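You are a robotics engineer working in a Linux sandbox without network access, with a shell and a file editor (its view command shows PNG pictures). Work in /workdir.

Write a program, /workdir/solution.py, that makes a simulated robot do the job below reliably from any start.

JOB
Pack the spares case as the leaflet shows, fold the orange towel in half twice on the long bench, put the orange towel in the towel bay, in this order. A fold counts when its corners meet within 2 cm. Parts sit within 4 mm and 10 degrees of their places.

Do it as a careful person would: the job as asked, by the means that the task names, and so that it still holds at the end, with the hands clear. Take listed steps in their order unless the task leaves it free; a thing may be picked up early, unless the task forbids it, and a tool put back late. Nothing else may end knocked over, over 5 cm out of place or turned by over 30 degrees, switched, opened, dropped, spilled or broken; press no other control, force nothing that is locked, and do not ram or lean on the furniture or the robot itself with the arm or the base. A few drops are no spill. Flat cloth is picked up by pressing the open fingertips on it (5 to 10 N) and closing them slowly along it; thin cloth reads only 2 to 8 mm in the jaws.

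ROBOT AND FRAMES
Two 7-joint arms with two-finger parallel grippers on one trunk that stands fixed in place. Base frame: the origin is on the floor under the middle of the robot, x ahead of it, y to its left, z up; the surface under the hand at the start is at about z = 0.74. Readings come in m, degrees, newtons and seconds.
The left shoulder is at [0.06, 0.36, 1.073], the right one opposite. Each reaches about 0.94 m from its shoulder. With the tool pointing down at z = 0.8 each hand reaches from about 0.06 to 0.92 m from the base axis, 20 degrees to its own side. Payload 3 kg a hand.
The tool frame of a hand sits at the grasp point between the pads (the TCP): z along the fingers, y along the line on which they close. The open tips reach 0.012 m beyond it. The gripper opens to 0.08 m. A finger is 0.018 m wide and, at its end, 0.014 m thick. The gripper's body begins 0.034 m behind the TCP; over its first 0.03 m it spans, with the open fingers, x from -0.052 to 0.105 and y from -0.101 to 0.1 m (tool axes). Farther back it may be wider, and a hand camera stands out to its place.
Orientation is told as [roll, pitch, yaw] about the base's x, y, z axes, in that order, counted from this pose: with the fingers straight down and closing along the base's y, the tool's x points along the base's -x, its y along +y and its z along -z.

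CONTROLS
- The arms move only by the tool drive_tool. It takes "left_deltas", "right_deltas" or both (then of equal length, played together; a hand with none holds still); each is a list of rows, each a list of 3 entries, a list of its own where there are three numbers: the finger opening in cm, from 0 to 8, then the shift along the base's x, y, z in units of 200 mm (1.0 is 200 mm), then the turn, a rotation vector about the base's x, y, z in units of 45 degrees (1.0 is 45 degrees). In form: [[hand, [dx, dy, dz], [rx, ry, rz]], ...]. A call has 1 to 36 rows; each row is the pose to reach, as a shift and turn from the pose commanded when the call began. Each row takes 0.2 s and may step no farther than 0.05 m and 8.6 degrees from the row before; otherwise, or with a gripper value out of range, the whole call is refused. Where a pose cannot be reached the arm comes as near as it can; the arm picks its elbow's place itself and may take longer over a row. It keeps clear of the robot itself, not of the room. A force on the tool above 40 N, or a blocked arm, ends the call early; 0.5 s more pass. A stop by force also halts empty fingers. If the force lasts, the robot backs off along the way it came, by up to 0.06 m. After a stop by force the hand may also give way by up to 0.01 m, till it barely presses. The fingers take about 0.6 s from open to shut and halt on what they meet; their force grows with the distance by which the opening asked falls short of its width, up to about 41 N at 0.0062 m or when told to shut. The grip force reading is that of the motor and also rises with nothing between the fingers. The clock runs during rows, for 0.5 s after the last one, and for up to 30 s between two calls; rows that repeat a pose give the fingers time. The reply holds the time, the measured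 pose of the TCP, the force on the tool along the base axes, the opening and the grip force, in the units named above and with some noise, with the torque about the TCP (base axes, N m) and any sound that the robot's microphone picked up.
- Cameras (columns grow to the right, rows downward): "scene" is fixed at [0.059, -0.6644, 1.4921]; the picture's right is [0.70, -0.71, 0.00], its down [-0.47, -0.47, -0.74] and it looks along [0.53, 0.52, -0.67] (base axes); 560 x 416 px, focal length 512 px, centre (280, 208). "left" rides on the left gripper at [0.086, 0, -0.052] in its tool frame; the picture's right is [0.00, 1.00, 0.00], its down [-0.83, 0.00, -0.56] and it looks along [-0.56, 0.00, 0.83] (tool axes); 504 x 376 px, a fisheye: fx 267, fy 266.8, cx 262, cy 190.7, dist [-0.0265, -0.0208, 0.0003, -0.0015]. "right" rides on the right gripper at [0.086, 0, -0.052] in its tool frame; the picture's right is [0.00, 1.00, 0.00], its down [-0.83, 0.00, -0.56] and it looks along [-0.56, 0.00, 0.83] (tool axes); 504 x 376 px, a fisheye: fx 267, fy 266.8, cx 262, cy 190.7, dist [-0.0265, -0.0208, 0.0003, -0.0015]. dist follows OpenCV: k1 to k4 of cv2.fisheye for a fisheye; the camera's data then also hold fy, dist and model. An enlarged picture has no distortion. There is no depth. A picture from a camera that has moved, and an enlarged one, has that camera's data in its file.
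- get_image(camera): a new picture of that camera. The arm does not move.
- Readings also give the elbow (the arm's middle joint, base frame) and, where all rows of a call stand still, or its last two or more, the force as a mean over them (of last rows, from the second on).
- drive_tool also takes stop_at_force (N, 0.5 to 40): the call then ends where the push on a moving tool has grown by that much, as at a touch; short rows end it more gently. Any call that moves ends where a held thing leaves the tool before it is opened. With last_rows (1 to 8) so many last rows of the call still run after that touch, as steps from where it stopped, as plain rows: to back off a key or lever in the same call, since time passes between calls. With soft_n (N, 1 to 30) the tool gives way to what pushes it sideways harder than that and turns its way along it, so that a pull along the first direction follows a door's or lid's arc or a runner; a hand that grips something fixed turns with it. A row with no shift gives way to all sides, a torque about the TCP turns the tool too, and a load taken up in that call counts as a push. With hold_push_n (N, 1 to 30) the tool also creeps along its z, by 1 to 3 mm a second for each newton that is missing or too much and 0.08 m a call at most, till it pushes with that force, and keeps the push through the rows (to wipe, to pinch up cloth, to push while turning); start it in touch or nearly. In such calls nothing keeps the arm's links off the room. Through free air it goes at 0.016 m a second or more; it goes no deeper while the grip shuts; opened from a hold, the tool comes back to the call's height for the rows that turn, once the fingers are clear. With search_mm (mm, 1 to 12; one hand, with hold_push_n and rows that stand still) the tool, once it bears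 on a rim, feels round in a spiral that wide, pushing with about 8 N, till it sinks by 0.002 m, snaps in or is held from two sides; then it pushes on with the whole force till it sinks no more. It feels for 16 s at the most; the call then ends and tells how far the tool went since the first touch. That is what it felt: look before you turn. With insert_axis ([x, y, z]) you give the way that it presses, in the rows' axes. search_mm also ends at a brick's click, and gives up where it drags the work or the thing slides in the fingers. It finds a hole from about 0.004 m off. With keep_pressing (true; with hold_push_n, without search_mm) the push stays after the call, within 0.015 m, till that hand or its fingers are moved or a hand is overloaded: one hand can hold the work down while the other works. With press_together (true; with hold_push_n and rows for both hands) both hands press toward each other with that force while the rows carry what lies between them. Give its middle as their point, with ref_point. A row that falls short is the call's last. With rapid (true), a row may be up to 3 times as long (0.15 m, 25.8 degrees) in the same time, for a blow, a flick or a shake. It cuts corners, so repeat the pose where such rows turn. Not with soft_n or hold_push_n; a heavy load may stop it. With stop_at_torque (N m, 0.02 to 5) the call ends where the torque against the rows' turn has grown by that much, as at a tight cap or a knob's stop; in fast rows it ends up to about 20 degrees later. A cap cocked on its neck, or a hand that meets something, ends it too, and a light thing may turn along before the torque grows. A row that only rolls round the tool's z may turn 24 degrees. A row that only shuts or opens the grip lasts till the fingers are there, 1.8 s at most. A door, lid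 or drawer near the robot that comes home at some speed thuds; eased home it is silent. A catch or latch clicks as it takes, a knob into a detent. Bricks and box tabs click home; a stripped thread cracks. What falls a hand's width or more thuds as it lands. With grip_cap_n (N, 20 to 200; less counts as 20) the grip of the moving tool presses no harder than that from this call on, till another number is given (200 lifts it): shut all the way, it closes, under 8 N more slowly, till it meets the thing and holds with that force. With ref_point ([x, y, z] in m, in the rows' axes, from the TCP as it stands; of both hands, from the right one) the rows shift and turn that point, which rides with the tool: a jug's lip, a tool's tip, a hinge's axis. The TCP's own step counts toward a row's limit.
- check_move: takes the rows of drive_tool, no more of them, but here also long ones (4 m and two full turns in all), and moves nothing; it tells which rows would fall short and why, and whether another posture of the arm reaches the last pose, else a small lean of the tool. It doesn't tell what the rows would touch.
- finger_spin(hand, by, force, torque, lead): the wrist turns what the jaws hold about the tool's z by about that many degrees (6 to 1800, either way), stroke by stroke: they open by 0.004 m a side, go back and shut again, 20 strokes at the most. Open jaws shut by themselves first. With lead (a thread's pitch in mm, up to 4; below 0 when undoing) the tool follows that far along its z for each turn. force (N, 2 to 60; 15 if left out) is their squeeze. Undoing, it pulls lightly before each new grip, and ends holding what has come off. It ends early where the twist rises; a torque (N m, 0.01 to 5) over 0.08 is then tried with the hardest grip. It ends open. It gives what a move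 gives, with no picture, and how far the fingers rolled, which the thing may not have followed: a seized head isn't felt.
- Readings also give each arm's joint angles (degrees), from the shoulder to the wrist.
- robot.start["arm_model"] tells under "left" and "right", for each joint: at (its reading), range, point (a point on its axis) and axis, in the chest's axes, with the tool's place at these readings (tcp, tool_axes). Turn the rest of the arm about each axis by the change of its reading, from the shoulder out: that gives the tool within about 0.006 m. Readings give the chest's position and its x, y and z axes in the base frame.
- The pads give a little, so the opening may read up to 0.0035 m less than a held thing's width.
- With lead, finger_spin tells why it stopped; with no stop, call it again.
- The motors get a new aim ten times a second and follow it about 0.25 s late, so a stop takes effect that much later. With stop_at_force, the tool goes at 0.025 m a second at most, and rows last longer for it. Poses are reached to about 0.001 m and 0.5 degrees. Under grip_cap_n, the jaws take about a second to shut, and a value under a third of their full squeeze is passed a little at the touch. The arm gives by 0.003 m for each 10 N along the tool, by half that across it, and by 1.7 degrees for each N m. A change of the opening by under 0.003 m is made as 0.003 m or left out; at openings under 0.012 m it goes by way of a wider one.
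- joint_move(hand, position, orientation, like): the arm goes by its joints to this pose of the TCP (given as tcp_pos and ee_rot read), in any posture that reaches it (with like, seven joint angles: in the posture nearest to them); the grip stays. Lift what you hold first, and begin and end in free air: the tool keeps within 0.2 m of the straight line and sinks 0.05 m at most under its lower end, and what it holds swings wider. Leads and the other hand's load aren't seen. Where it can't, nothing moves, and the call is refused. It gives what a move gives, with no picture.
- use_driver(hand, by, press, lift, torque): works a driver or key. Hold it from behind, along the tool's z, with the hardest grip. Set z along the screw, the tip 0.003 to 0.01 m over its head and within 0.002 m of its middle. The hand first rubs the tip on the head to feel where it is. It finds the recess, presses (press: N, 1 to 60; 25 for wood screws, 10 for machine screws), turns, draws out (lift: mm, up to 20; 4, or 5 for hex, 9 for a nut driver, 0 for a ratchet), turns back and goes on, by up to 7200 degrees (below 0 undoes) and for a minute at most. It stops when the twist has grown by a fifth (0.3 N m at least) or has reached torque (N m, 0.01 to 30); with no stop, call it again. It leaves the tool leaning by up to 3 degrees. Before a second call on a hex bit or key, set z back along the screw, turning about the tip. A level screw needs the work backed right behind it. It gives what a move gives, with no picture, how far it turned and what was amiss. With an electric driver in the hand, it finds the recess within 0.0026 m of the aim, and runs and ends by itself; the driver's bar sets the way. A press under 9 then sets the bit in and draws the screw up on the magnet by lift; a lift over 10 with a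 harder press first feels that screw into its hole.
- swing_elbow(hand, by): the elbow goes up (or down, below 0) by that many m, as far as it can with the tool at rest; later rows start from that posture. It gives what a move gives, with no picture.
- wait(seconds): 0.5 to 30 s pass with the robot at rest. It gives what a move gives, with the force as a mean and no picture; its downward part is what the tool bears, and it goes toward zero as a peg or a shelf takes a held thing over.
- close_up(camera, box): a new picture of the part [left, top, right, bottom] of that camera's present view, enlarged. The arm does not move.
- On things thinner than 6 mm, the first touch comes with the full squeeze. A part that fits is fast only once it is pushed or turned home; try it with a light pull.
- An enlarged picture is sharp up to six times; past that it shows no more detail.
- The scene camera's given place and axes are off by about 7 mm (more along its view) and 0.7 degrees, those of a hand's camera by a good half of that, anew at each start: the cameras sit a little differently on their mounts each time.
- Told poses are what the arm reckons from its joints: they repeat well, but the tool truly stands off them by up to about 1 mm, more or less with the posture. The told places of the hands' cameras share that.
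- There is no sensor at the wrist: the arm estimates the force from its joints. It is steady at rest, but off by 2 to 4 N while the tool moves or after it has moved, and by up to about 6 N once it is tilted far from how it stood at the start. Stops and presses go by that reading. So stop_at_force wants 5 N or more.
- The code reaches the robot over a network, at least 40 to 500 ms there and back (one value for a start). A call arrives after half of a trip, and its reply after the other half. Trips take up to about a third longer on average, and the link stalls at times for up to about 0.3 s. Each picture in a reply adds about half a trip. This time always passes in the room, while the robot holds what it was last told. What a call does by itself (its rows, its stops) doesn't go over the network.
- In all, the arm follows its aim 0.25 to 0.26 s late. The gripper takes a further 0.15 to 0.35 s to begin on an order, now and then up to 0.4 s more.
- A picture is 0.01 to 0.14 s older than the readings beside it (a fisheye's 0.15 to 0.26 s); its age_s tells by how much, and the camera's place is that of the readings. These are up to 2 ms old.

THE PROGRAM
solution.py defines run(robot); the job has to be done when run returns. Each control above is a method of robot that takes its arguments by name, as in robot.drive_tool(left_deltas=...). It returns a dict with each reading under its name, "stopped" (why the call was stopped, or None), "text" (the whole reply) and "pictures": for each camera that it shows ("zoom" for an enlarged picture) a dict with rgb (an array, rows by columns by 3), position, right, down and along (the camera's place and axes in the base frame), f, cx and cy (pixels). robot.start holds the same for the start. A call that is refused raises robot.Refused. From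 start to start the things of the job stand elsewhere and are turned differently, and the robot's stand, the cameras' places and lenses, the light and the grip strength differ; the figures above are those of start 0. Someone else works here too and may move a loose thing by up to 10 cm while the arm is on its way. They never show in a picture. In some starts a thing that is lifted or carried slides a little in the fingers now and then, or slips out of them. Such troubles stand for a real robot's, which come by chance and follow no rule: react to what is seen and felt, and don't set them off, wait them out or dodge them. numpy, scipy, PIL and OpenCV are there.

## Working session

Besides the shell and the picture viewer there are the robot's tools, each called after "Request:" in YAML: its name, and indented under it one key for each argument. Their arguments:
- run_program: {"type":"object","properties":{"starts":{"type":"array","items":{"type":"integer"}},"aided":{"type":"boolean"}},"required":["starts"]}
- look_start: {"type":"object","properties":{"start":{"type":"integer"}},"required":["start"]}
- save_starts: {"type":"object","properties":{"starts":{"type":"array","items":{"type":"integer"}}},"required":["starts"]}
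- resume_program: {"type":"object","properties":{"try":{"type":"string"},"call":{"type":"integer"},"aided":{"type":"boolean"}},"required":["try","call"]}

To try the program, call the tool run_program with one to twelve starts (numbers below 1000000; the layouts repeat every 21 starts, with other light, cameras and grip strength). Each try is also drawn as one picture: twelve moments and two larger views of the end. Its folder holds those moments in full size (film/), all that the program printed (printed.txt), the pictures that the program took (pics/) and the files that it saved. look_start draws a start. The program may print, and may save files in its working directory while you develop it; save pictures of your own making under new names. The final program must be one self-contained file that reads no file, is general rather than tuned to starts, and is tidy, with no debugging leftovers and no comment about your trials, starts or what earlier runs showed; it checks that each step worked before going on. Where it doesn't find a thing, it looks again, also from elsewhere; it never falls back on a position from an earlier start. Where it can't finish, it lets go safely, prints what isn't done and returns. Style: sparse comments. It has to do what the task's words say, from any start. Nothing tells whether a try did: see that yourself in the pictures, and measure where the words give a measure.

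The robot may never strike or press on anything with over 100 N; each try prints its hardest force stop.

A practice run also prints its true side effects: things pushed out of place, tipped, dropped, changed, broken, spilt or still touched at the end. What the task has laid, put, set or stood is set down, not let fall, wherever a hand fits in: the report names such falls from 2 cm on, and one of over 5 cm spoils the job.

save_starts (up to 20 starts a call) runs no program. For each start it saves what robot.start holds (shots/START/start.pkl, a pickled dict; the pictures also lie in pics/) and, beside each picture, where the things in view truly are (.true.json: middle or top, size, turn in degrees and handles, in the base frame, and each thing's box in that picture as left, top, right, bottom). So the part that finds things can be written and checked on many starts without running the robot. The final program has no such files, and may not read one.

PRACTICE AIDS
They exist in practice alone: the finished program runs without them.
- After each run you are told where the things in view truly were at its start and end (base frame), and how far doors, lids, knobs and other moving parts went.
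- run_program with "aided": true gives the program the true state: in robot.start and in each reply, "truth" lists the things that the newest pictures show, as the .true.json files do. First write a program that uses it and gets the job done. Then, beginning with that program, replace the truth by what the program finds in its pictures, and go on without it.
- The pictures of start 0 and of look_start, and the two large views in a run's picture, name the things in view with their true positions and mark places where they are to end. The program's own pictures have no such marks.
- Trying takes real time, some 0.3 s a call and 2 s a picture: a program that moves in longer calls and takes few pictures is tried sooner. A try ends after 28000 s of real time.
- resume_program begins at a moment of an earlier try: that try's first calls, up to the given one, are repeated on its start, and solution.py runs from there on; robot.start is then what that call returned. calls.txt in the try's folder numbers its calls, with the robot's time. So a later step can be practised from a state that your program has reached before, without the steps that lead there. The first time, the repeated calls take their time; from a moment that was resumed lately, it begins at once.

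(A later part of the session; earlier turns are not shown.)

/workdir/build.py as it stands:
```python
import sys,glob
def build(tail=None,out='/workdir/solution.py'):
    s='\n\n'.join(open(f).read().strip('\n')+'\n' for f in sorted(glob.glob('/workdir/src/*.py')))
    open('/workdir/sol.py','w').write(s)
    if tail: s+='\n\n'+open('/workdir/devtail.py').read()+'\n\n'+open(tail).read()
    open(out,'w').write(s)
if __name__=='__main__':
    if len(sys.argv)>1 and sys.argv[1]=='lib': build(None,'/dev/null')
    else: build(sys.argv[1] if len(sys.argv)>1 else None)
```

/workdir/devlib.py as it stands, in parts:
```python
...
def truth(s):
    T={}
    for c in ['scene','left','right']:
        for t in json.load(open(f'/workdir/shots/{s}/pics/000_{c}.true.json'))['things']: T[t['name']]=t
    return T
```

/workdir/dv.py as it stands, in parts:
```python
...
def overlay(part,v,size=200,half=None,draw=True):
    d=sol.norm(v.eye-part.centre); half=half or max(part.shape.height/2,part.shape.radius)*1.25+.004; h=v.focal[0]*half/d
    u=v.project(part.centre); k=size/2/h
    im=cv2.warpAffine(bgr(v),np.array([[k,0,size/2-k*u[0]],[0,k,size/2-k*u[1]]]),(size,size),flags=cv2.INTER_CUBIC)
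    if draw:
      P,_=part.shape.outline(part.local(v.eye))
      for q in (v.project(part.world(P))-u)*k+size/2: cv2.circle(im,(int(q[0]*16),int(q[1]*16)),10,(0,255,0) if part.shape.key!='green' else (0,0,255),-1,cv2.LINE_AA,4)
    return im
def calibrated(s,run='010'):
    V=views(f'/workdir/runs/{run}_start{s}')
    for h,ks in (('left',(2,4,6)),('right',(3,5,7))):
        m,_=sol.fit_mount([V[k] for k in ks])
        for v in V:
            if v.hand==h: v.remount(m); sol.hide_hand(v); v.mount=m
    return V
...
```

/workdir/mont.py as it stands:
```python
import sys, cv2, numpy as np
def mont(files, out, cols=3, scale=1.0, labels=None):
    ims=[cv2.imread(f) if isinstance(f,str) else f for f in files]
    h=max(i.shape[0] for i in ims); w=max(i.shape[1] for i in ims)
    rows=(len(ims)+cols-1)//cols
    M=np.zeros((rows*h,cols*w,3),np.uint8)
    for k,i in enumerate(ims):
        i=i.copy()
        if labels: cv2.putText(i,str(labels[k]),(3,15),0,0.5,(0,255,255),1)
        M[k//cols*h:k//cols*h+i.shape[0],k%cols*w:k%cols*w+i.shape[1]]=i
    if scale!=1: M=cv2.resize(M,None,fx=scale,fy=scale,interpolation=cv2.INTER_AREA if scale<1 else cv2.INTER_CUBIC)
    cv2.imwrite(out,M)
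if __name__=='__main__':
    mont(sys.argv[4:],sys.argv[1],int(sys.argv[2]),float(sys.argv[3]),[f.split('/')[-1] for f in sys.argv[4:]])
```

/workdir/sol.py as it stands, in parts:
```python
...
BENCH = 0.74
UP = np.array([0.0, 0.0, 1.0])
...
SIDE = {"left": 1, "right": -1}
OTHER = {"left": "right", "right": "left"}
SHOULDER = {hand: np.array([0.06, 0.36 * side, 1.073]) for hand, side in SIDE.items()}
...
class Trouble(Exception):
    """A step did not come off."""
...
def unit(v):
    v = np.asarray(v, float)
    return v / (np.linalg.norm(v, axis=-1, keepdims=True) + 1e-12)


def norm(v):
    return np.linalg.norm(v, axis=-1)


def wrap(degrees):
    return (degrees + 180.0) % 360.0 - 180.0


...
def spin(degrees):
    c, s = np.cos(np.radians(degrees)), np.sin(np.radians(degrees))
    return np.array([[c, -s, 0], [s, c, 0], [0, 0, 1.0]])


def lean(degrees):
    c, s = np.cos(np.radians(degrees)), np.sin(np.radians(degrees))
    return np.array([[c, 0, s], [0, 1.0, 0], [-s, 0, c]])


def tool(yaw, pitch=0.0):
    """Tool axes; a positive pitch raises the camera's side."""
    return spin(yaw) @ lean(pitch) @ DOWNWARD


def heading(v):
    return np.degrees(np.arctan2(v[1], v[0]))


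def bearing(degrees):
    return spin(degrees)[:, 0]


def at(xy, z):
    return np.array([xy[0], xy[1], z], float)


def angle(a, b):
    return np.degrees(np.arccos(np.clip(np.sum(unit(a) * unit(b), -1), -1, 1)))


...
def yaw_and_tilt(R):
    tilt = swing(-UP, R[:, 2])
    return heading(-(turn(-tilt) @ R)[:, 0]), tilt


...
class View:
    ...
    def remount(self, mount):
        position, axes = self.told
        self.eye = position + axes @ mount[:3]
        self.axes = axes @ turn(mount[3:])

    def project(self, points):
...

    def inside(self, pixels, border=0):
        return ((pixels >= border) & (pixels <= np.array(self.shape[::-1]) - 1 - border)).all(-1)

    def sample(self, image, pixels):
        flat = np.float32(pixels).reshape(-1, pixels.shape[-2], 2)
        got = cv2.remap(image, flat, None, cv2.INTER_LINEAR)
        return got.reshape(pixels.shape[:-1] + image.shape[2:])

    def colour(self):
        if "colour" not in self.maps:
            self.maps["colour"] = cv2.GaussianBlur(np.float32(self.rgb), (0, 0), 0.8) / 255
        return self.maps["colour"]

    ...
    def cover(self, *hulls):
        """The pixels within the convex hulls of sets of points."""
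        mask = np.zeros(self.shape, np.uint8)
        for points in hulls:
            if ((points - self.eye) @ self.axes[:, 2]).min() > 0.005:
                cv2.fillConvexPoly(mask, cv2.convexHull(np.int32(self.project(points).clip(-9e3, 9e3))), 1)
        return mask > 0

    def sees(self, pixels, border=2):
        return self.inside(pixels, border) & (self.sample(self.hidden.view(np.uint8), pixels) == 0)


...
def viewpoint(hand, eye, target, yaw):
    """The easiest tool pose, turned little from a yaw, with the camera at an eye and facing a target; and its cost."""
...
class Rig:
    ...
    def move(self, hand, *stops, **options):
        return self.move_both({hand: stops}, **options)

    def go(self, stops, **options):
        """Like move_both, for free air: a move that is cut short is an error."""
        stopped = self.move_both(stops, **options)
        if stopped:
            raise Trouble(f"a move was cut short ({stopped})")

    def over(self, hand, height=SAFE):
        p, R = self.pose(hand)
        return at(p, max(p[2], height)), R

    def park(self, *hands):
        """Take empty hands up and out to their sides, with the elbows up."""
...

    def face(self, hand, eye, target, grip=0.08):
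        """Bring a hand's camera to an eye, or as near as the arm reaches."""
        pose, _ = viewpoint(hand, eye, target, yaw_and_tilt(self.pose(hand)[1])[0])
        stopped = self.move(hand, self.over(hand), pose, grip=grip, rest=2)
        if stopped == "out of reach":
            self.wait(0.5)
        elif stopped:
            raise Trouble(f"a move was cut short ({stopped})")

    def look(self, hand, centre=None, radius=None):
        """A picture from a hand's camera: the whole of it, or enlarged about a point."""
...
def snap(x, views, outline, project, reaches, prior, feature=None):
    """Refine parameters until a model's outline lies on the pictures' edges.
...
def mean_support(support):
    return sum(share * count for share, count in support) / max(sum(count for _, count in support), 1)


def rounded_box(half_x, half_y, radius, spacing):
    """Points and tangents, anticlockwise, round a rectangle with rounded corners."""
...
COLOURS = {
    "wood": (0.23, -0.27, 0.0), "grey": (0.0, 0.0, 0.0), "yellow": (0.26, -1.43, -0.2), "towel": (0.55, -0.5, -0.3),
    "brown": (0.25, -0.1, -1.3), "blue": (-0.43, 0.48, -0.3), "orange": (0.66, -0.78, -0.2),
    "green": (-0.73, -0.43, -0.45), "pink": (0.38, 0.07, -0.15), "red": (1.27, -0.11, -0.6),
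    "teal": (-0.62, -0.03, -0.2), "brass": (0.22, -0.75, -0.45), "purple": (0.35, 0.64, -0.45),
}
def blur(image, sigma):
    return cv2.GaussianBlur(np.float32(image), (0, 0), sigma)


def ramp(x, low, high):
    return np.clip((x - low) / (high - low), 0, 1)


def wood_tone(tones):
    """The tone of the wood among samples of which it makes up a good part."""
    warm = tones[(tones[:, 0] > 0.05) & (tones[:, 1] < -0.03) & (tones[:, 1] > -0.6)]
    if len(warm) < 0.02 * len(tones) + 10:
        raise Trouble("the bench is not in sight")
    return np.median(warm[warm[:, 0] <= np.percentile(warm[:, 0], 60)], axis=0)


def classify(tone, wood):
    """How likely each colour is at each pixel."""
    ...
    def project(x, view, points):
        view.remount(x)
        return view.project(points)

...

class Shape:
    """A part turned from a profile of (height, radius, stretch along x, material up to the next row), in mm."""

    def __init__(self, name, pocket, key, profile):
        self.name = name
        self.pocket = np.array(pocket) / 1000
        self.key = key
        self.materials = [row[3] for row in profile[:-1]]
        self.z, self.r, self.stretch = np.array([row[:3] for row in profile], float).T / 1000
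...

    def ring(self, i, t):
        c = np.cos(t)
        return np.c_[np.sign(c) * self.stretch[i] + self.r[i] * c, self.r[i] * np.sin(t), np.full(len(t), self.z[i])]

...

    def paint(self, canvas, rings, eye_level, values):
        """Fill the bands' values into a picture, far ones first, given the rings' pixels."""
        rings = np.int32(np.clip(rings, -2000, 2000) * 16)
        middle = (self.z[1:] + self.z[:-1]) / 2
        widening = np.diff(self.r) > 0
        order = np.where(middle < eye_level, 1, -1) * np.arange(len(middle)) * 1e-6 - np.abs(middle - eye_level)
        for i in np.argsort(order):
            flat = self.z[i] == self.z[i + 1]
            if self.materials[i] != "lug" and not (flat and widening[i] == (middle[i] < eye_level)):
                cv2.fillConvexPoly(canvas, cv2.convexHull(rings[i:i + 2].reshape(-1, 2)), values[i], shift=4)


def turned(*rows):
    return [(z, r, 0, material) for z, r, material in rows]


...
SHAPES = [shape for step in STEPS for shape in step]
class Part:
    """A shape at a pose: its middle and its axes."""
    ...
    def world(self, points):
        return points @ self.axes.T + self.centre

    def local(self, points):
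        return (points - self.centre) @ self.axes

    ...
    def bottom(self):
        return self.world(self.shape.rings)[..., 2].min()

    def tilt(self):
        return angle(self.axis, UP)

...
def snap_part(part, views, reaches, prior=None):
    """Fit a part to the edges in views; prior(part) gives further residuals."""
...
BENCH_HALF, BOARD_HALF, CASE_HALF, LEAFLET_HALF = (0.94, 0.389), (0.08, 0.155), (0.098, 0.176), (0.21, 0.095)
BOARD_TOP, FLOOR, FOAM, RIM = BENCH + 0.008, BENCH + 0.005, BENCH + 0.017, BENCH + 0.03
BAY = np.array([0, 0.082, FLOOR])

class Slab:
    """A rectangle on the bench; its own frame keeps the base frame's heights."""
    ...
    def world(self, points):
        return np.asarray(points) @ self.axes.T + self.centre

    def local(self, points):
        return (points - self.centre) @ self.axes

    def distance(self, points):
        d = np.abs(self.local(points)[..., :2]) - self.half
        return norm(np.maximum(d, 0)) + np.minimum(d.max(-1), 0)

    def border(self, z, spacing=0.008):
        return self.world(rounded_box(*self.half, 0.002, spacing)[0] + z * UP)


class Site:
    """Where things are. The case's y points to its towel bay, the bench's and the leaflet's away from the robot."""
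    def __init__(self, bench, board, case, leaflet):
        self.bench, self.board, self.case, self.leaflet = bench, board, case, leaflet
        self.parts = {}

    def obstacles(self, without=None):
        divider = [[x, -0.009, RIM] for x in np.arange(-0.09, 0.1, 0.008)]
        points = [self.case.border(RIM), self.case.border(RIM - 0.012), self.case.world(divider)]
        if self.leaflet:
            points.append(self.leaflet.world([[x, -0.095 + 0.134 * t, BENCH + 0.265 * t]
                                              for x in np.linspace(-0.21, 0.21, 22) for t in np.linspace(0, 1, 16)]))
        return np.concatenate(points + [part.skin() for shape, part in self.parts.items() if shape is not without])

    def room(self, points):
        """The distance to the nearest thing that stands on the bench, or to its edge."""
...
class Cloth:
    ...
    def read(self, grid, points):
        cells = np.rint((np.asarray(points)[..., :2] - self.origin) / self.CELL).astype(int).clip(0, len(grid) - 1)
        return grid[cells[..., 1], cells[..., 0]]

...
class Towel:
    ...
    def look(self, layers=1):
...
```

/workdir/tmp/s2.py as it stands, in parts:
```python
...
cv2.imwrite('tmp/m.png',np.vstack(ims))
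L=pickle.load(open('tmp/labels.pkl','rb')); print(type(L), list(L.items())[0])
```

View /workdir/tmp/m.png

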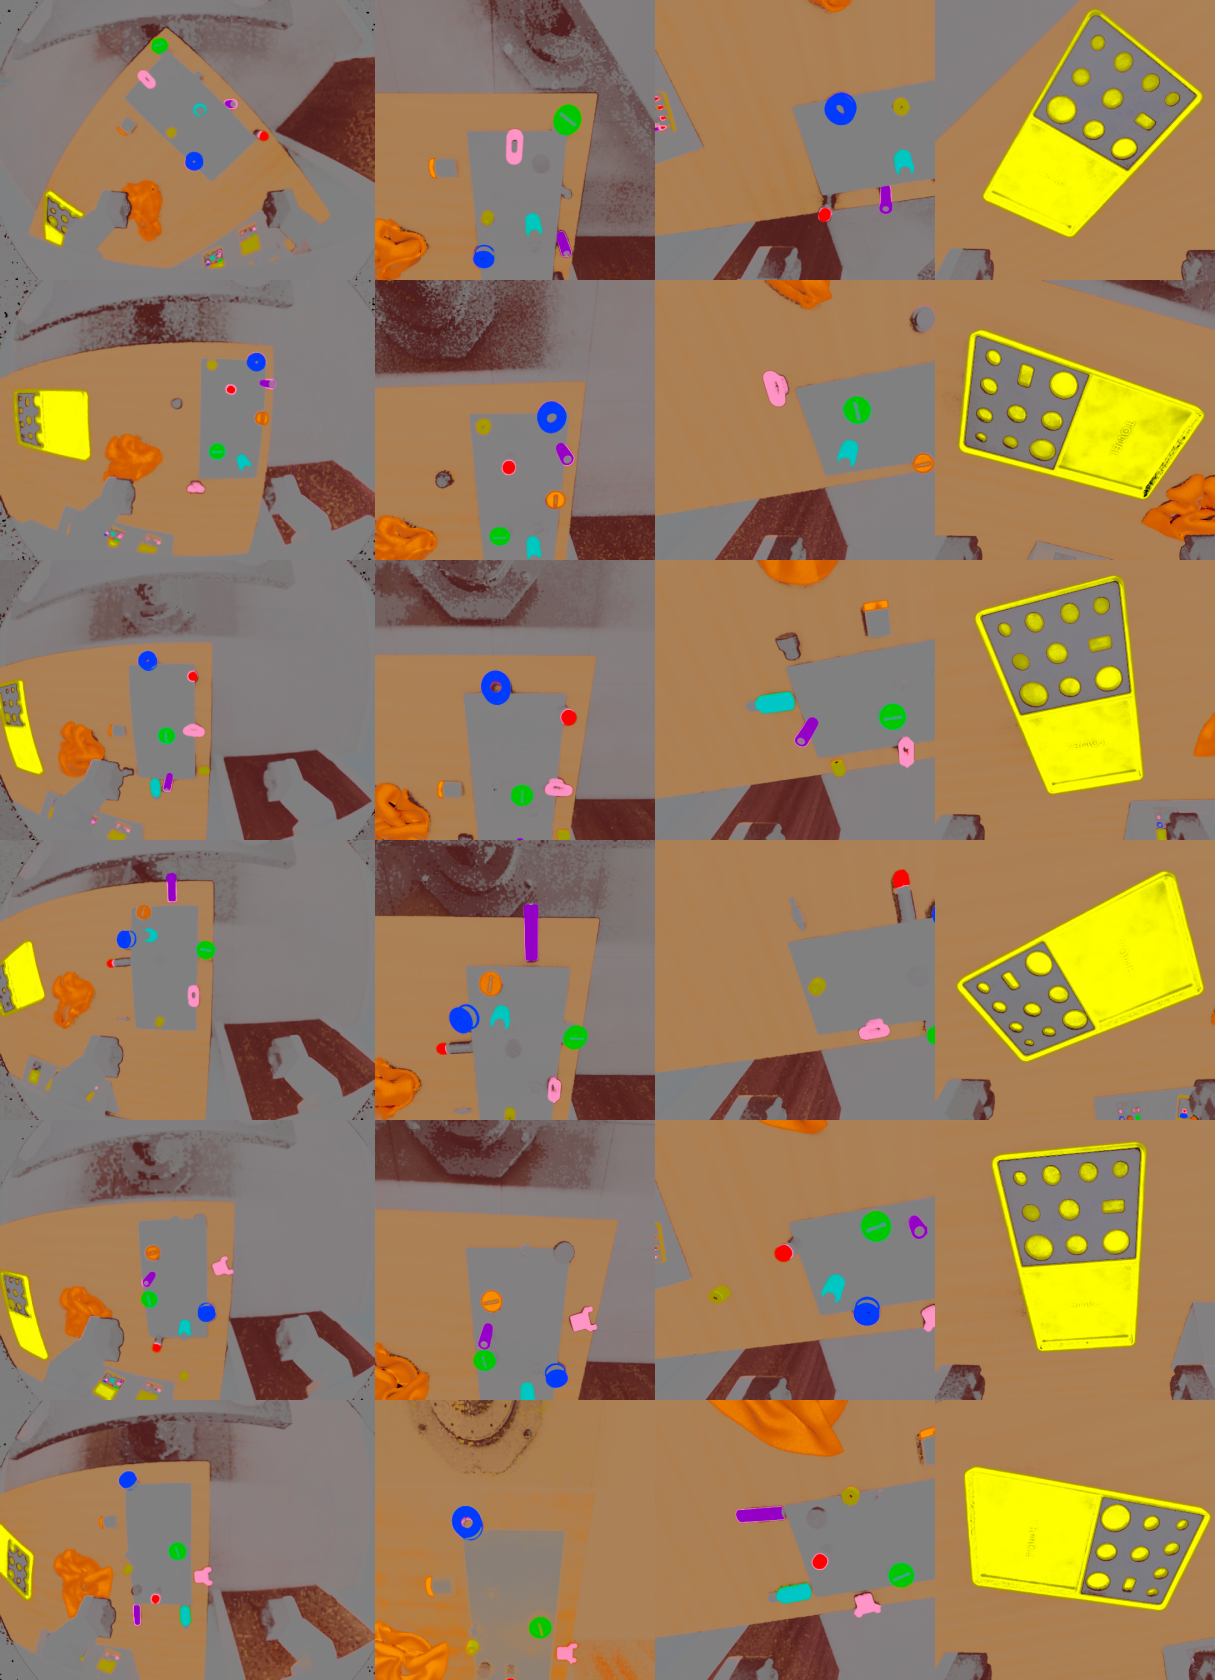

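```bash
cd /workdir && python3 - <<'E'
s=open('/workdir/src/12_colours.py').read()
s=s.replace("warm = tones[(tones[:, 0] > 0.05) & (tones[:, 1] < -0.03) & (tones[:, 1] > -0.6)]",
 "warm = tones[(tones[:, 0] > 0.05) & (tones[:, 0] - tones[:, 1] > 0.2) & (tones[:, 1] > -0.6)]")
open('/workdir/src/12_colours.py','w').write(s)
E
cat > src/35_survey.py <<'E'
# ---------------------------------------------------------------- surveying the bench

class Mosaic:
    """The colours on the bench's plane, gathered from wide pictures."""
    CELL = 0.005

    def __init__(self, views):
        x, y = np.meshgrid(np.arange(0, 1.3, self.CELL), np.arange(-1.1, 0.9, self.CELL), indexing="ij")
        self.points = np.dstack([x, y, np.full(x.shape, BENCH + 0.006)])
        self.maps, total = dict.fromkeys(COLOURS, 0), 1e-6
        for view in views:
            pixels = view.project(self.points)
            seen, tone = view.sees(pixels), view.sample(view.tone(), pixels)
            weight = np.float32(seen * (0.4 / norm(self.points - view.eye)) ** 6)
            wood = wood_tone(tone[seen & (norm(self.points - [0.6, -0.15, BENCH]) < 0.45)])
            for name, share in classify(tone, wood).items():
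                self.maps[name] = self.maps[name] + weight * share
            total = total + weight
        self.seen = np.float32(total > 1e-3)
        self.maps = {name: share / total * self.seen for name, share in self.maps.items()}

    def best_place(self, half, yaws, pattern, allowed=True):
        """The slab on which a pattern, pairs of a map and its weights at local points, scores best; and its score."""
        cell = 2 * self.CELL
        steps = np.arange(-int(norm(np.array(half)) / cell) - 5, int(norm(np.array(half)) / cell) + 6) * cell
        grid, best = np.dstack([*np.meshgrid(steps, steps, indexing="ij"), np.zeros((len(steps),) * 2)]), (-np.inf,)
        for yaw in yaws:
            slab, score, mass = Slab([0, 0], yaw, half), 0, 0
            for image, weights in pattern(slab.local(grid), slab.distance(grid)):
                score += cv2.filter2D(blur(image, 1)[::2, ::2], -1, np.float32(weights), borderType=cv2.BORDER_CONSTANT)
                mass += np.abs(weights).sum()
            score = np.where(np.broadcast_to(allowed, self.seen.shape)[::2, ::2], score / mass, -1)
            best = max(best, (score.max(), yaw, score.argmax()))
        return Slab(self.points[::2, ::2].reshape(-1, 3)[best[2]], best[1], half), best[0]

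    def sign(self, *names):
        return 2 * sum(self.maps[name] for name in names) - self.seen


def band(d, low, high):
    return 1.0 * ((d > low) & (d < high))


def snap_slab(slab, views, z, reaches):
    points, tangents = rounded_box(*slab.half, 0.002, 0.01)

    def placed(x):
        return Slab(slab.centre[:2] + x[:2], slab.yaw + np.degrees(x[2]), slab.half)

    x, _ = snap(np.zeros(3), views, lambda x, view: (points + z * UP, tangents, 0.5),
                lambda x, view, points: view.project(placed(x).world(points)), reaches, lambda x: x / 0.05)
    return placed(x)


def find_case(mosaic):
    yellow, grey = mosaic.sign("yellow", "brass"), mosaic.sign("grey", "brown")
    case, score = mosaic.best_place(CASE_HALF, range(0, 360, 4), lambda p, d: [
        (yellow, band(d, -1, 0) * ((p[..., 1] > -0.01) | (d > -0.008)) - band(d, 0.008, 0.04)),
        (grey, 0.7 * band(d, -1, -0.008) * (p[..., 1] < -0.01))])
    return case if score > 0.45 else None


def find_site(views):
    """The bench, the board, the case, the leaflet and the towel, as far as wide pictures tell."""
    mosaic = Mosaic(views)
    wood, grey = mosaic.sign("wood"), mosaic.sign("grey")
    corner, _ = mosaic.best_place((0.4, BENCH_HALF[1]), range(-150, -29, 2), lambda p, d: [
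        (wood, (band(d, -0.03, 0) - band(d, 0, 0.03)) * (p[..., 0] < 0.36) * (p[..., 1] < 0.3))])
    bench = Slab(corner.world([BENCH_HALF[0] - 0.4, 0, 0]), corner.yaw, BENCH_HALF)
    bench = snap_slab(bench, views, BENCH, [0.02, 0.01, 0.006])
    inside = bench.distance(mosaic.points) < 0
    board, score = mosaic.best_place(BOARD_HALF, range(0, 180, 3), lambda p, d: [
        (grey * inside, band(d, -1, 0)), (wood * inside, 1.5 * band(d, 0, 0.025))], inside)
    case = find_case(mosaic)
    if score < 0.45 or not case:
        raise Trouble("the board or the case is not in sight")
    board = snap_slab(board, views, BOARD_TOP, [0.012, 0.006, 0.004])
    free = inside & (board.distance(mosaic.points) > 0.03) & (case.distance(mosaic.points) > 0.03)
    leaflet, score = mosaic.best_place(LEAFLET_HALF, bench.yaw + np.arange(-45, 46, 3), lambda p, d: [
        (wood * free, (band(d, 0, 0.03) - band(d, -0.03, 0)) * (p[..., 1] < -0.06))], free)
    site = Site(bench, board, case, leaflet if score > 0.4 else None)
    orange = (mosaic.maps["towel"] + mosaic.maps["orange"] > 0.5) & inside
    labels, _ = ndimage.label(ndimage.binary_opening(orange, iterations=2))
    sizes = np.bincount(labels.ravel())[1:] * mosaic.CELL ** 2
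    if sizes.max(initial=0) < 0.004:
        raise Trouble("the towel is not in sight")
    site.towel = mosaic.points[labels == 1 + sizes.argmax()]
    return site
E
python3 build.py lib; cat > tmp/s4.py <<'E'
import sys; sys.path.insert(0,'/workdir')
from dv import *
from sol import *
import time, sol
from devlib import truth
np.set_printoptions(precision=3,suppress=True)
bp=Mosaic.best_place
def bp2(s,*a,**k):
    t=time.time(); r=bp(s,*a,**k); print('   %.2f (%.1fs)'%(r[1],time.time()-t),end=''); return r
Mosaic.best_place=bp2
for s in (15,4,1,12,6,10):
    V=calibrated(s); T={**truth(s),**V[-1].truth}; t=time.time()
    site=find_site(V[:2]); print('\n',s,round(time.time()-t,1))
    for n,sl,k in (('long bench',site.bench,'top'),('spares board',site.board,'centre'),('yellow spares case',site.case,'centre'),('spares leaflet',site.leaflet,'centre')):
        if sl: print('  ',n,(sl.centre-T[n][k])[:2],round(wrap(sl.yaw-T[n]['yaw']),1),end='')
    print('  towel',site.towel.mean(0)-T['orange towel']['centre'])
E
python3 tmp/s4.py
```

```text
   0.64 (0.2s)   0.59 (0.2s)   0.44 (0.3s)Traceback (most recent call last):
  File "/workdir/tmp/s4.py", line 13, in <module>
    site=find_site(V[:2]); print('\n',s,round(time.time()-t,1))
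  File "/workdir/sol.py", line 909, in find_site
    raise Trouble("the board or the case is not in sight")
sol.Trouble: the board or the case is not in sight
```

```bash
cd /workdir && python3 - <<'E'
s=open('/workdir/src/20_shapes.py').read()
a=s.index('    def paint'); b=s.index('def turned')
s=s[:a]+'''    def surface(self):
        """Sample points with their normals (as long as the area they stand for) and their materials."""
        spacing = np.sqrt(self.radius * (self.height + self.radius)) / 6.5
        points, normals, kinds = [], [], []
        for i, material in enumerate(self.materials):
            dz, dr, ds = (w[i + 1] - w[i] for w in (self.z, self.r, self.stretch))
            rows = max(round(np.hypot(dz, dr) / spacing), 1)
            for row, share in enumerate((np.arange(rows) + 0.5) / rows if material != "lug" else []):
                r, stretch = self.r[i] + share * dr, self.stretch[i] + share * ds
                count = max(round((2 * np.pi * r + 4 * stretch) / spacing), 3)
                t = (np.arange(count) + row / 2) * 2 * np.pi / count
                points.append(np.c_[(r + stretch) * np.cos(t), r * np.sin(t), np.full(count, self.z[i] + share * dz)])
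                normals.append(np.c_[dz * r * np.cos(t), dz * (r + stretch) * np.sin(t),
                                     np.full(count, -dr * (r + stretch / 2))] * 2 * np.pi / count / rows)
                kinds += [MATERIALS.index(material)] * count
        return np.concatenate(points), np.concatenate(normals), np.array(kinds)

    def postures(self):
        """Axes in which the part may rest: upright, leaning, lying and upside down."""
        upright = [spin(yaw) for yaw in ([0] if self.round else range(0, 180, 15))]
        leaning = [spin(yaw) @ lean(20) @ R @ spin(-yaw) for yaw in range(0, 360, 45) for R in upright[::2]]
        lying = [spin(yaw) @ lean(90) @ spin(90) for yaw in range(0, 360, 15)]
        return np.array(upright + leaning + lying + [R @ lean(180) for R in upright])


'''+s[b:]
s=s.replace('''
    def ring(self, i, t):''','''        self.dots, self.normals, self.kinds = self.surface()

    def ring(self, i, t):''',1)
s=s.replace('''class Shape:''','''MATERIALS = ["blue", "orange", "green", "pink", "red", "teal", "brass", "purple", "black", "white", "steel", "hole"]


class Shape:''',1)
open('/workdir/src/20_shapes.py','w').write(s)
s=open('/workdir/src/30_site.py').read()
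s=s.replace('''        self.parts = {}
''','''        self.parts = {}
        self.towel = np.zeros((0, 3))

    def ground(self, points):
        """The height of the board or the bench under some points."""
        return np.where(self.board.distance(points) < 0, BOARD_TOP, BENCH)

    def leaflet_face(self, across=22, up=16):
        return self.leaflet.world([[x, -0.095 + 0.134 * t, BENCH + 0.265 * t]
                                   for x in np.linspace(-0.21, 0.21, across) for t in np.linspace(0, 1, up)])
''')
s=s.replace('''            points.append(self.leaflet.world([[x, -0.095 + 0.134 * t, BENCH + 0.265 * t]
                                              for x in np.linspace(-0.21, 0.21, 22) for t in np.linspace(0, 1, 16)]))
''','''            points.append(self.leaflet_face())
''')
open('/workdir/src/30_site.py','w').write(s)
s=open('/workdir/src/00_core.py').read()
s=s.replace('''    def inside(self, pixels, border=0):''','''    def on_plane(self, z):
        """For an enlarged picture: the points at a height that its pixels show."""
        u, v = np.meshgrid(np.arange(self.shape[1]), np.arange(self.shape[0]))
        rays = np.dstack([(np.dstack([u, v]) - self.centre) / self.focal, np.ones(self.shape)]) @ self.axes.T
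        return self.eye + rays * (z - self.eye[2]) / np.minimum(rays[..., 2:], -0.05)

    def inside(self, pixels, border=0):''')
open('/workdir/src/00_core.py','w').write(s)
E
cat > src/40_finding.py <<'E'
# ---------------------------------------------------------------- finding the parts

def weigh(view, site):
    """Give a view its evidence: for each pixel and material, from -1 (bare background) to 1 (that material)."""
    tone, floor = view.tone(), view.on_plane(BENCH)
    bench = site.bench.distance(floor) < -0.003
    board = site.board.distance(view.on_plane(BOARD_TOP)) < 0.001
    case = view.cover(site.case.border(BENCH, 0.05), site.case.border(RIM + 0.003, 0.05))
    leaflet = view.cover(site.leaflet_face(2, 2)) if site.leaflet else np.zeros(view.shape, bool)
    bare = bench & ~(case | leaflet | view.hidden)
    samples = (tone - board[..., None] * np.float32([-0.23, 0.27, 0.33]))[::4, ::4][bare[::4, ::4]]
    if len(samples) > 1500:
        site.wood[view.hand] = wood_tone(samples)
    wood = site.wood[view.hand]
    odds, light = classify(tone, wood), tone[..., 2] - float(wood[2])
    scale = view.focal[0] / norm(floor[view.shape[0] // 2, view.shape[1] // 2] - view.eye)
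    rough = ramp(np.sqrt(blur((light - blur(light, 0.002 * scale)) ** 2, 0.0012 * scale)), 0.03, 0.07)
    orange = odds["orange"] + odds["towel"]
    labels, _ = ndimage.label(orange > 0.5)
    towel = (labels > 0) & (np.bincount(labels.ravel())[labels] > 0.002 * scale ** 2)
    grey, dark = odds["grey"] + odds["brown"] * ramp(-light, 0.6, 1.0), ramp(-light, 0.3, 0.6)
    odds.update(orange=orange, black=grey * dark, white=grey * ramp(light, -0.45, -0.1), steel=grey * rough)
    plain = grey * (1 - rough) * ramp(light, -0.35, 0)
    background = np.select(
        [towel, case, board, bench],
        [orange, odds["yellow"] + 0.7 * odds["brass"] + odds["black"], plain, odds["wood"] + 0.5 * plain],
        odds["wood"] + odds["brown"] + odds["grey"])
    evidence = np.dstack([odds[name] - background if name != "hole" else 0 * light for name in MATERIALS])
    view.evidence = np.pad(np.float32(evidence * ~(leaflet | view.hidden)[..., None])[1:-1, 1:-1], ((1, 1), (1, 1), (0, 0)))
    view.scale = scale


def match(shape, centres, postures, views):
    """How well the colours bear out the shape, for each of its postures (rows) at each of their centres."""
    score, middle, weights = 0, centres.reshape(-1, 3).mean(0), 1e-6
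    for view in views:
        if view.sees(view.project(middle[None]))[0]:
            areas = np.maximum(unit(view.eye - middle) @ postures @ shape.normals.T, 0)
            front = np.argsort(-areas, axis=1)[:, :len(shape.dots) // 2]
            dots = view.project(middle + np.einsum("nij,nkj->nki", postures, shape.dots[front]))
            shifts = view.project(centres) - view.project(middle)
            u, v = (np.int32(np.clip(dots[:, None, :, k] + shifts[..., k, None] + 0.5, 0, view.shape[1 - k] - 1))
                    for k in (0, 1))
            evidence = view.evidence[v, u, shape.kinds[front][:, None]]
            score += np.einsum("nck,nk->nc", evidence, np.take_along_axis(areas, front, 1)) * view.scale
            weights += view.scale
    return score / weights / (norm(shape.normals).sum() / 4) + np.zeros(centres.shape[:2])


def rate(part, views):
    part.match = match(part.shape, part.centre[None, None], part.axes[None], views)[0, 0]
    return part.match + part.support


def resting(site, level):
    """Residuals that keep a part on the surface it stands on, and upright if it nearly is."""
    def prior(part):
        return np.r_[(part.bottom() - level) / 0.003, part.axis[:2] / 0.3 * (level is None)]
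    return prior


def clues(shape, views, middle, reach, count):
    """Places where the views agree on the shape's telling colour."""
    steps = np.arange(-reach, reach, 0.004)
    grid = np.stack(np.meshgrid(middle[0] + steps, middle[1] + steps, BENCH + np.arange(0.008, 0.075, 0.011)), -1)
    total, sights = 0, 0
    for view in views:
        pixels = view.project(grid)
        image = blur(view.evidence[..., MATERIALS.index(shape.key)].clip(0, 1), 0.004 * view.scale)
        total += view.sample(image, pixels.reshape(len(steps), -1, 2)).reshape(grid.shape[:3])
        sights += view.sees(pixels.reshape(len(steps), -1, 2)).reshape(grid.shape[:3])
    mean = total / np.maximum(sights, min(len(views), 2.5))
    peaks = (mean == ndimage.maximum_filter(mean, (11, 11, 13))) & (mean > max(0.15, 0.5 * mean.max()))
    return grid[peaks][np.argsort(-mean[peaks])[:count]]


def offsets(reach, count):
    steps = np.linspace(-reach, reach, count)
    return np.array([[x, y, 0] for x in steps for y in steps])


def guesses(shape, clue, site, views):
    """The likeliest poses of a shape, of different postures, that put its telling colour near a clue."""
    postures = shape.postures()
    key = shape.dots[shape.kinds == MATERIALS.index(shape.key)].mean(0)
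    heights = -(shape.rings.reshape(-1, 3) @ postures[:, 2].T).min(0)
    levels = [BENCH] * int(site.board.distance(clue) > -0.03) + [BOARD_TOP] * int(site.board.distance(clue) < 0.02)
    if site.case.distance(clue) < 0.01 or norm(site.towel - clue).min(initial=1) < 0.06:
        levels += [FLOOR, FOAM, RIM, RIM + 0.012]
    found = []
    for level in levels:
        centres = (clue - postures @ key) * [1, 1, 0] + (level + heights)[:, None] * UP
        for reach, count in ((max(0.012, 0.35 * shape.height), 7), (0.004, 5)):
            options = centres[:, None] + offsets(reach, count)
            score = match(shape, options, postures, views)
            centres = options[np.arange(len(options)), score.argmax(1)]
        found += [(best, level, Part(shape, centre, R)) for best, centre, R in zip(score.max(1), centres, postures)]
    chosen = []
    for score, level, part in sorted(found, key=lambda guess: -guess[0]):
        if score > max(guess[0] for guess in found) - 0.2 and all(angle(part.axis, other[2].axis) > 35 for other in chosen):
            chosen.append((score, level, part))
    return chosen[:3]


def find_part(shape, site, views, middle, reach):
    """The best pose of a shape near a point, or None."""
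    options = [guess for clue in clues(shape, views, middle, reach, 8 if shape.key == "steel" else 3)
               for guess in guesses(shape, clue, site, views)]
    options = sorted(options, key=lambda guess: -guess[0])[:8 if shape.key == "steel" else 4]
    parts = [snap_part(part, views, [0.005, 0.003, 0.002], resting(site, level))
             for score, level, part in options if score > max(options[0][0] - 0.25, 0.05)]
    return max(parts, key=lambda part: rate(part, views), default=None)


def explain(part, views):
    """Take the evidence that a found part accounts for away from the others."""
    for view in views:
        area = view.cover(part.world(1.12 * part.shape.rings.reshape(-1, 3)))
        view.evidence[area] = np.minimum(view.evidence[area], 0)
E
sed -i 's/        self.towel = np.zeros((0, 3))/        self.towel = np.zeros((0, 3))\n        self.wood = {}/' src/30_site.py
cat >> dv.py <<'E'
def tsite(T):
    S=lambda n,half,k='centre': sol.Slab(T[n][k],T[n]['yaw'],half) if n in T else None
    return sol.Site(S('long bench',sol.BENCH_HALF,'top'),S('spares board',sol.BOARD_HALF),S('yellow spares case',sol.CASE_HALF),S('spares leaflet',sol.LEAFLET_HALF))
E
python3 build.py lib; cat > tmp/f1.py <<'E'
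import sys; sys.path.insert(0,'/workdir')
from dv import *
from sol import *
import time, sol
from devlib import truth
np.set_printoptions(precision=1,suppress=True)
L=pickle.load(open('tmp/labels.pkl','rb')); rows=[]
for s in (15,4,1,12,6,10):
    V=calibrated(s); T={**truth(s),**V[-1].truth}; site=tsite(T); vs=[V[k] for k in (9,10,12,13,16,17)]; t=time.time()
    for v in vs: weigh(v,site)
    print(s,'weigh',round(time.time()-t,1)); lab={n:(c,R) for n,c,R in L[s]}; row=[]
    for sh in sorted(SHAPES,key=lambda sh:MATERIALS.index(sh.key)):
        t=time.time(); p=find_part(sh,site,vs,site.board.centre,.34); c,R=lab[sh.name]
        if p is None: print('  ',sh.name,'NONE'); row.append(np.zeros((150,150,3),np.uint8)); continue
        explain(p,vs); e=norm(p.centre-c)*1000; a=angle(p.axis,R[:,2])
        print('   %-16s err %.1f ang %.0f tilt %.0f m %.2f s %.2f  %.1fs %s'%(sh.name,e,a,p.tilt(),p.match,p.support,time.time()-t,'<<<' if e>3 or a>8 else ''))
        v=min(vs,key=lambda v:norm(v.project(p.centre)-252)); row.append(overlay(p,v,150))
    rows.append(np.hstack(row))
cv2.imwrite('tmp/m.png',np.vstack(rows))
E
python3 tmp/f1.py
```

```text
15 weigh 0.8
   line spool       err 0.7 ang 1 tilt 1 m 0.88 s 0.83  0.5s 
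   seal pot         err 1.6 ang 0 tilt 90 m 0.50 s 0.85  0.2s 
   grease pot       err 1.1 ang 1 tilt 18 m 0.67 s 0.82  0.3s 
   mouthpiece       err 7.5 ang 75 tilt 75 m 0.81 s 0.41  0.3s <<<
   marker beacon    err 2.6 ang 0 tilt 1 m 0.62 s 0.68  0.3s 
   defog bottle     err 0.7 ang 0 tilt 1 m 0.51 s 0.84  0.3s 
   valve insert     err 2.0 ang 99 tilt 100 m 0.54 s 0.44  0.4s <<<
   torch battery    err 1.7 ang 0 tilt 1 m 0.54 s 0.83  0.3s 
   valve stopper    err 0.9 ang 2 tilt 2 m 0.62 s 0.91  0.3s 
   inflator nipple  err 128.2 ang 24 tilt 24 m 0.46 s 0.46  0.7s <<<
4 weigh 0.9
   line spool       err 6.3 ang 4 tilt 4 m 0.78 s 0.41  0.3s <<<
   seal pot         err 2.8 ang 16 tilt 16 m 0.56 s 0.37  0.4s <<<
   grease pot       err 3.4 ang 3 tilt 3 m 0.73 s 0.51  0.2s <<<
   mouthpiece       err 10.5 ang 82 tilt 82 m 1.11 s 0.28  0.3s <<<
   marker beacon    err 2.4 ang 3 tilt 4 m 0.41 s 0.43  0.2s 
   defog bottle     err 4.2 ang 0 tilt 0 m 0.58 s 0.60  0.4s <<<
   valve insert     err 11.0 ang 90 tilt 90 m 0.39 s 0.46  0.3s <<<
   torch battery    err 4.0 ang 2 tilt 3 m 0.40 s 0.56  0.3s <<<
   valve stopper    err 5.3 ang 4 tilt 176 m 0.60 s 0.48  0.3s <<<
   inflator nipple  err 26.4 ang 93 tilt 93 m 0.50 s 0.38  0.4s <<<
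1 weigh 0.6
   line spool       err 0.2 ang 1 tilt 20 m 0.82 s 0.82  0.3s 
   seal pot         err 0.3 ang 0 tilt 90 m 0.53 s 0.88  0.2s 
   grease pot       err 0.4 ang 2 tilt 3 m 0.82 s 0.82  0.2s 
   mouthpiece       err 13.0 ang 66 tilt 67 m 0.94 s 0.41  0.5s <<<
   marker beacon    err 1.9 ang 0 tilt 0 m 0.47 s 0.71  0.2s 
   defog bottle     err 0.4 ang 1 tilt 91 m 0.92 s 0.83  0.3s 
   valve insert     err 0.4 ang 5 tilt 95 m 0.68 s 0.68  0.3s 
   torch battery    err 0.4 ang 0 tilt 0 m 0.72 s 0.90  0.3s 
   valve stopper    err 0.8 ang 1 tilt 78 m 0.77 s 0.74  0.3s 
   inflator nipple  err 4.0 ang 178 tilt 178 m 0.45 s 0.68  0.6s <<<
12 weigh 0.7
   line spool       err 1.5 ang 2 tilt 22 m 0.86 s 0.78  0.4s 
   seal pot         err 3.9 ang 13 tilt 13 m 0.57 s 0.57  0.3s <<<
   grease pot       err 1.0 ang 2 tilt 19 m 0.76 s 0.74  0.5s 
   mouthpiece       err 4.8 ang 88 tilt 88 m 0.92 s 0.34  0.5s <<<
   marker beacon    err 1.9 ang 5 tilt 85 m 0.86 s 0.68  0.3s 
   defog bottle     err 1.8 ang 0 tilt 0 m 0.50 s 0.71  0.2s 
   valve insert     err 2.1 ang 179 tilt 179 m 0.63 s 0.82  0.3s <<<
   torch battery    err 1.5 ang 180 tilt 90 m 1.00 s 0.68  0.3s <<<
   valve stopper    err 0.9 ang 1 tilt 1 m 0.86 s 0.80  0.3s 
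   inflator nipple  err 299.1 ang 6 tilt 89 m 0.58 s 0.37  0.5s <<<
6 weigh 0.6
   line spool       err 1.3 ang 180 tilt 180 m 0.89 s 0.84  0.3s <<<
   seal pot         err 4.8 ang 16 tilt 16 m 0.59 s 0.72  0.3s <<<
   grease pot       err 2.0 ang 2 tilt 3 m 0.77 s 0.85  0.2s 
   mouthpiece       err 2.6 ang 3 tilt 87 m 1.16 s 0.71  0.3s 
   marker beacon    err 4.1 ang 1 tilt 0 m 0.63 s 0.77  0.2s <<<
   defog bottle     err 1.5 ang 0 tilt 1 m 0.62 s 0.93  0.3s 
   valve insert     err 4.4 ang 167 tilt 167 m 0.69 s 0.66  0.2s <<<
   torch battery    err 2.3 ang 0 tilt 0 m 0.51 s 0.84  0.3s 
   valve stopper    err 2.5 ang 15 tilt 15 m 0.60 s 0.56  0.3s <<<
   inflator nipple  err 6.6 ang 14 tilt 14 m 0.52 s 0.49  0.5s <<<
10 weigh 0.6
   line spool       err 0.6 ang 1 tilt 21 m 0.78 s 0.73  0.3s 
   seal pot         err 1.3 ang 1 tilt 90 m 0.54 s 0.78  0.2s 
   grease pot       err 0.4 ang 1 tilt 1 m 0.79 s 0.73  0.2s 
   mouthpiece       err 1.8 ang 2 tilt 82 m 1.26 s 0.69  0.3s 
   marker beacon    err 2.5 ang 1 tilt 1 m 0.60 s 0.76  0.2s 
   defog bottle     err 1.2 ang 1 tilt 89 m 0.94 s 0.76  0.2s 
   valve insert     err 1.4 ang 176 tilt 176 m 0.57 s 0.61  0.3s <<<
   torch battery    err 2.1 ang 1 tilt 91 m 0.91 s 0.70  0.2s 
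   valve stopper    err 0.4 ang 6 tilt 6 m 0.95 s 0.80  0.3s 
   inflator nipple  err 2.8 ang 1 tilt 1 m 0.50 s 0.67  0.6s 
```

```bash
cd /workdir && python3 - <<'E'
s=open('/workdir/src/35_survey.py').read()
a=s.index('def snap_slab'); b=s.index('def find_case')
s=s[:a]+'''def snap_slab(slab, views, outline, reaches, feature=None, mount=None):
    """Fit a slab to its edges, and how well it fits. Given the camera's mount, refine that too, in place."""
    def placed(x):
        return Slab(slab.centre[:2] + x[:2], slab.yaw + np.degrees(x[2]), slab.half)

    def edges(x, view):
        return *outline(placed(x).local(view.eye)), view.eye[2] - BENCH + 0.03

    def project(x, view, points):
        if mount is not None:
            view.remount(mount + x[3:])
        return view.project(placed(x).world(points))

    def prior(x):
        if mount is None:
            return x / 0.03
        fingers = (views[0].tool[0] - views[0].told[0]) @ views[0].told[1]
        return np.r_[x[:3] / 0.03, (x[3:6] + np.cross(x[6:], fingers)) / 0.0004, x[6:] / 0.006]

    x, support = snap(np.zeros(3 if mount is None else 9), views, edges, project, reaches, prior, feature)
    if mount is not None:
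        mount += x[3:]
        for view in views:
            view.remount(mount)
    return placed(x), mean_support(support)


def rectangle(half, z):
    points, tangents = rounded_box(*half, 0.002, 0.008)
    return lambda eye: (points + z * UP, tangents)


def yellowness(view):
    return np.ascontiguousarray(view.colour()[..., :2].mean(-1) - view.colour()[..., 2])


def foam_edges(empty):
    """The edges between the dark foam and the yellow case that show from an eye: in the empty pockets and round it."""
    def outline(eye):
        points, tangents = rounded_box(0.094, 0.08, 0.008, 0.004)
        facing = np.cross(tangents, unit((eye - points - FOAM_MIDDLE) * [1, 1, 0]))[:, 2]
        shown = (np.abs(tangents).max(1) > 0.999) & (np.abs(facing) > 0.1)
        found = [((points + FOAM_MIDDLE + np.where(facing > 0, FOAM, RIM)[:, None] * UP)[shown], -tangents[shown])]
        for shape in empty:
            middle, half = at(shape.pocket, 0), shape.pocket[2] + np.array([shape.stretch[0], 0])
            points, tangents = rounded_box(*half, half[1] if shape.round else 0.003, 0.002)
            far = np.cross(tangents, eye - points - middle)[:, 2] > 0
            points = points + middle + np.where(far, FLOOR, FOAM)[:, None] * UP
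            other, rim = (points + (eye - points) * ((z - points[:, 2]) / (eye - points)[:, 2])[:, None]
                          for z in (np.where(far, FOAM, FLOOR), RIM))
            shown = (norm((other - middle)[:, :2] / (half - 0.001)) < 1) & (
                np.abs(rim - FOAM_MIDDLE)[:, :2] < [0.092, 0.078]).all(1)
            found.append((points[shown], tangents[shown]))
        return tuple(np.concatenate(column) for column in zip(*found))
    return outline


'''+s[b:]
s=s.replace("bench = snap_slab(bench, views, BENCH, [0.02, 0.01, 0.006])","bench, _ = snap_slab(bench, views, rectangle(BENCH_HALF, BENCH), [0.02, 0.01, 0.006])")
s=s.replace("board = snap_slab(board, views, BOARD_TOP, [0.012, 0.006, 0.004])","board, _ = snap_slab(board, views, rectangle(BOARD_HALF, BOARD_TOP), [0.012, 0.006, 0.004])")
s+='''

def overview(rig):
    """Wide pictures of the bench from both hands."""
    views = []
    for x, y, pitch in ((0.44, 0.28, 20), (0.52, 0.2, -4)):
        rig.go({hand: [rig.over(hand), (np.array([x, y * side - 0.06, 1.15]), tool(0, pitch))]
                for hand, side in SIDE.items()}, rest=2)
        views += [rig.look(hand) for hand in SIDE]
    return views


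def circle(rig, hand, middle, distance, targets, radius):
    """Enlarged pictures of some targets from three sides of a point."""
    rig.park(OTHER[hand])
    views, yaw = [], heading(middle - SHOULDER[hand])
    for side in (-85, 0, 85)[::SIDE[hand]]:
        eye = middle + distance * (0.92 * UP - 0.42 * bearing(yaw + side))
        rig.face(hand, eye, middle, yaw + side)
        views += [rig.look(hand, target, radius) for target in targets]
    return views
'''
open('/workdir/src/35_survey.py','w').write(s)
s=open('/workdir/src/30_site.py').read()
s=s.replace("BAY = np.array([0, 0.082, FLOOR])","BAY, FOAM_MIDDLE = np.array([0, 0.082, FLOOR]), np.array([0, -0.091, 0])")
open('/workdir/src/30_site.py','w').write(s)
s=open('/workdir/src/00_core.py').read()
s=s.replace('''    def face(self, hand, eye, target, grip=0.08):
        """Bring a hand's camera to an eye, or as near as the arm reaches."""
        pose, _ = viewpoint(hand, eye, target, yaw_and_tilt(self.pose(hand)[1])[0])
        stopped = self.move(hand, self.over(hand), pose, grip=grip, rest=2)''','''    def face(self, hand, eye, target, yaw=None):
        """Bring an empty hand's camera to an eye, or as near as the arm reaches."""
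        pose, _ = viewpoint(hand, eye, target, yaw_and_tilt(self.pose(hand)[1])[0] if yaw is None else yaw)
        stopped = self.move(hand, self.over(hand), pose, grip=0.08, rest=2)''')
open('/workdir/src/00_core.py','w').write(s)
s=open('/workdir/src/20_shapes.py').read()
s=s.replace('''            for row, share in enumerate((np.arange(rows) + 0.5) / rows if material != "lug" else []):''','''            for row, share in enumerate((np.arange(rows) + 0.5) / rows):''')
s=s.replace('''                kinds += [MATERIALS.index(material)] * count
        return np.concatenate(points), np.concatenate(normals), np.array(kinds)''','''                kinds += [self.key if material == "lug" else material] * count
                if material == "lug" and dz:
                    normals[-1] *= np.abs(np.cos(t))[:, None] > 0.7
        return np.concatenate(points), np.concatenate(normals), np.array([MATERIALS.index(kind) for kind in kinds])''')
open('/workdir/src/20_shapes.py','w').write(s)
E
python3 build.py lib; cat > tmp/f0.py <<'E'
import sys; sys.path.insert(0,'/workdir')
from dv import *
from sol import *
import time, sol
from devlib import truth
np.set_printoptions(precision=2,suppress=True)
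cal=pickle.load(open('tmp/cal.pkl','rb'))
for s in (15,4,1,12,6,10):
    V=calibrated(s); T={**truth(s),**V[-1].truth}; site=tsite(T); vs=[V[k] for k in (9,10,12,13,16,17)]; t=time.time()
    m=vs[0].mount.copy(); b0=Slab(site.board.centre+[.003,-.002,0],site.board.yaw+1,BOARD_HALF)
    b,sup=snap_slab(b0,vs,rectangle(BOARD_HALF,BOARD_TOP),[.008,.004,.002,.0015],mount=m)
    print(s,'board',(b.centre-site.board.centre)[:2]*1000,round(b.yaw-site.board.yaw,2),round(sup,2),(m-vs[0].mount)[:3]*1000,np.degrees(m-vs[0].mount)[3:],round(time.time()-t,1))
    vs=[V[k] for k in (8,11,14)]; m=vs[0].mount.copy(); c0=Slab(site.case.centre+[.006,-.005,0],site.case.yaw+2,CASE_HALF); t=time.time()
    b,sup=snap_slab(c0,vs,foam_edges(SHAPES),[.012,.008,.005,.003,.002,.0015],yellowness,mount=m)
    print(s,'  case',(b.centre-site.case.centre)[:2]*1000,round(wrap(b.yaw-site.case.yaw),2),round(sup,2),(m-vs[0].mount)[:3]*1000,np.degrees(m-vs[0].mount)[3:],round(time.time()-t,1))
    V[15].remount(m); b2,sup=snap_slab(b,[V[15]],foam_edges(SHAPES),[.003,.002,.0015],yellowness); print('       near',(b2.world(FOAM_MIDDLE)-b.world(FOAM_MIDDLE))*1000,round(sup,2))
E
python3 tmp/f0.py
```

```text
15 board [-1.6  -0.72] 0.21 0.89 [-0.31  0.1  -0.92] [ 0.09  0.08 -0.19] 0.1
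15   case [-0.59  0.34] 0.49 0.8 [-0.18  0.53  0.36] [ 0.2   0.   -0.12] 0.2
       near [0.05 0.39 0.  ] 0.75
4 board [-0.76 -1.69] -0.21 0.89 [ 0.54 -0.51 -0.45] [-0.4  -0.44 -0.05] 0.1
4   case [ 0.29 -2.12] 0.34 0.81 [0.44 0.05 0.41] [-0.09 -0.26  0.15] 0.2
       near [0.07 0.43 0.  ] 0.77
1 board [0.47 0.07] 0.09 0.89 [-0.18 -0.03 -0.49] [-0.04  0.08 -0.06] 0.0
1   case [-1.71  1.24] 0.4 0.8 [ 0.85 -0.38  0.3 ] [-0.33 -0.16  0.42] 0.2
       near [-0.08 -0.49  0.  ] 0.82
12 board [-1.34 -0.43] -0.34 0.88 [-0.33  0.15 -0.86] [ 0.14  0.13 -0.17] 0.0
12   case [-0.71 -1.36] -0.22 0.76 [-0.3  -0.21  0.66] [-0.06 -0.01 -0.17] 0.2
       near [0.62 0.18 0.  ] 0.62
6 board [ 0.32 -0.94] -0.38 0.82 [ 0.    0.41 -1.26] [ 0.21 -0.03  0.02] 0.0
6   case [-0.25  0.77] 0.66 0.77 [-0.32  0.03  0.38] [-0.06  0.04 -0.29] 0.2
       near [-0.29  0.13  0.  ] 0.75
10 board [-0.23  0.46] -0.09 0.86 [-0.22  0.23 -0.95] [ 0.1   0.15 -0.03] 0.0
10   case [-0.16  2.75] -0.52 0.85 [0.06 0.02 0.  ] [0.13 0.21 0.07] 0.2
       near [-0.05 -0.4   0.  ] 0.89
```

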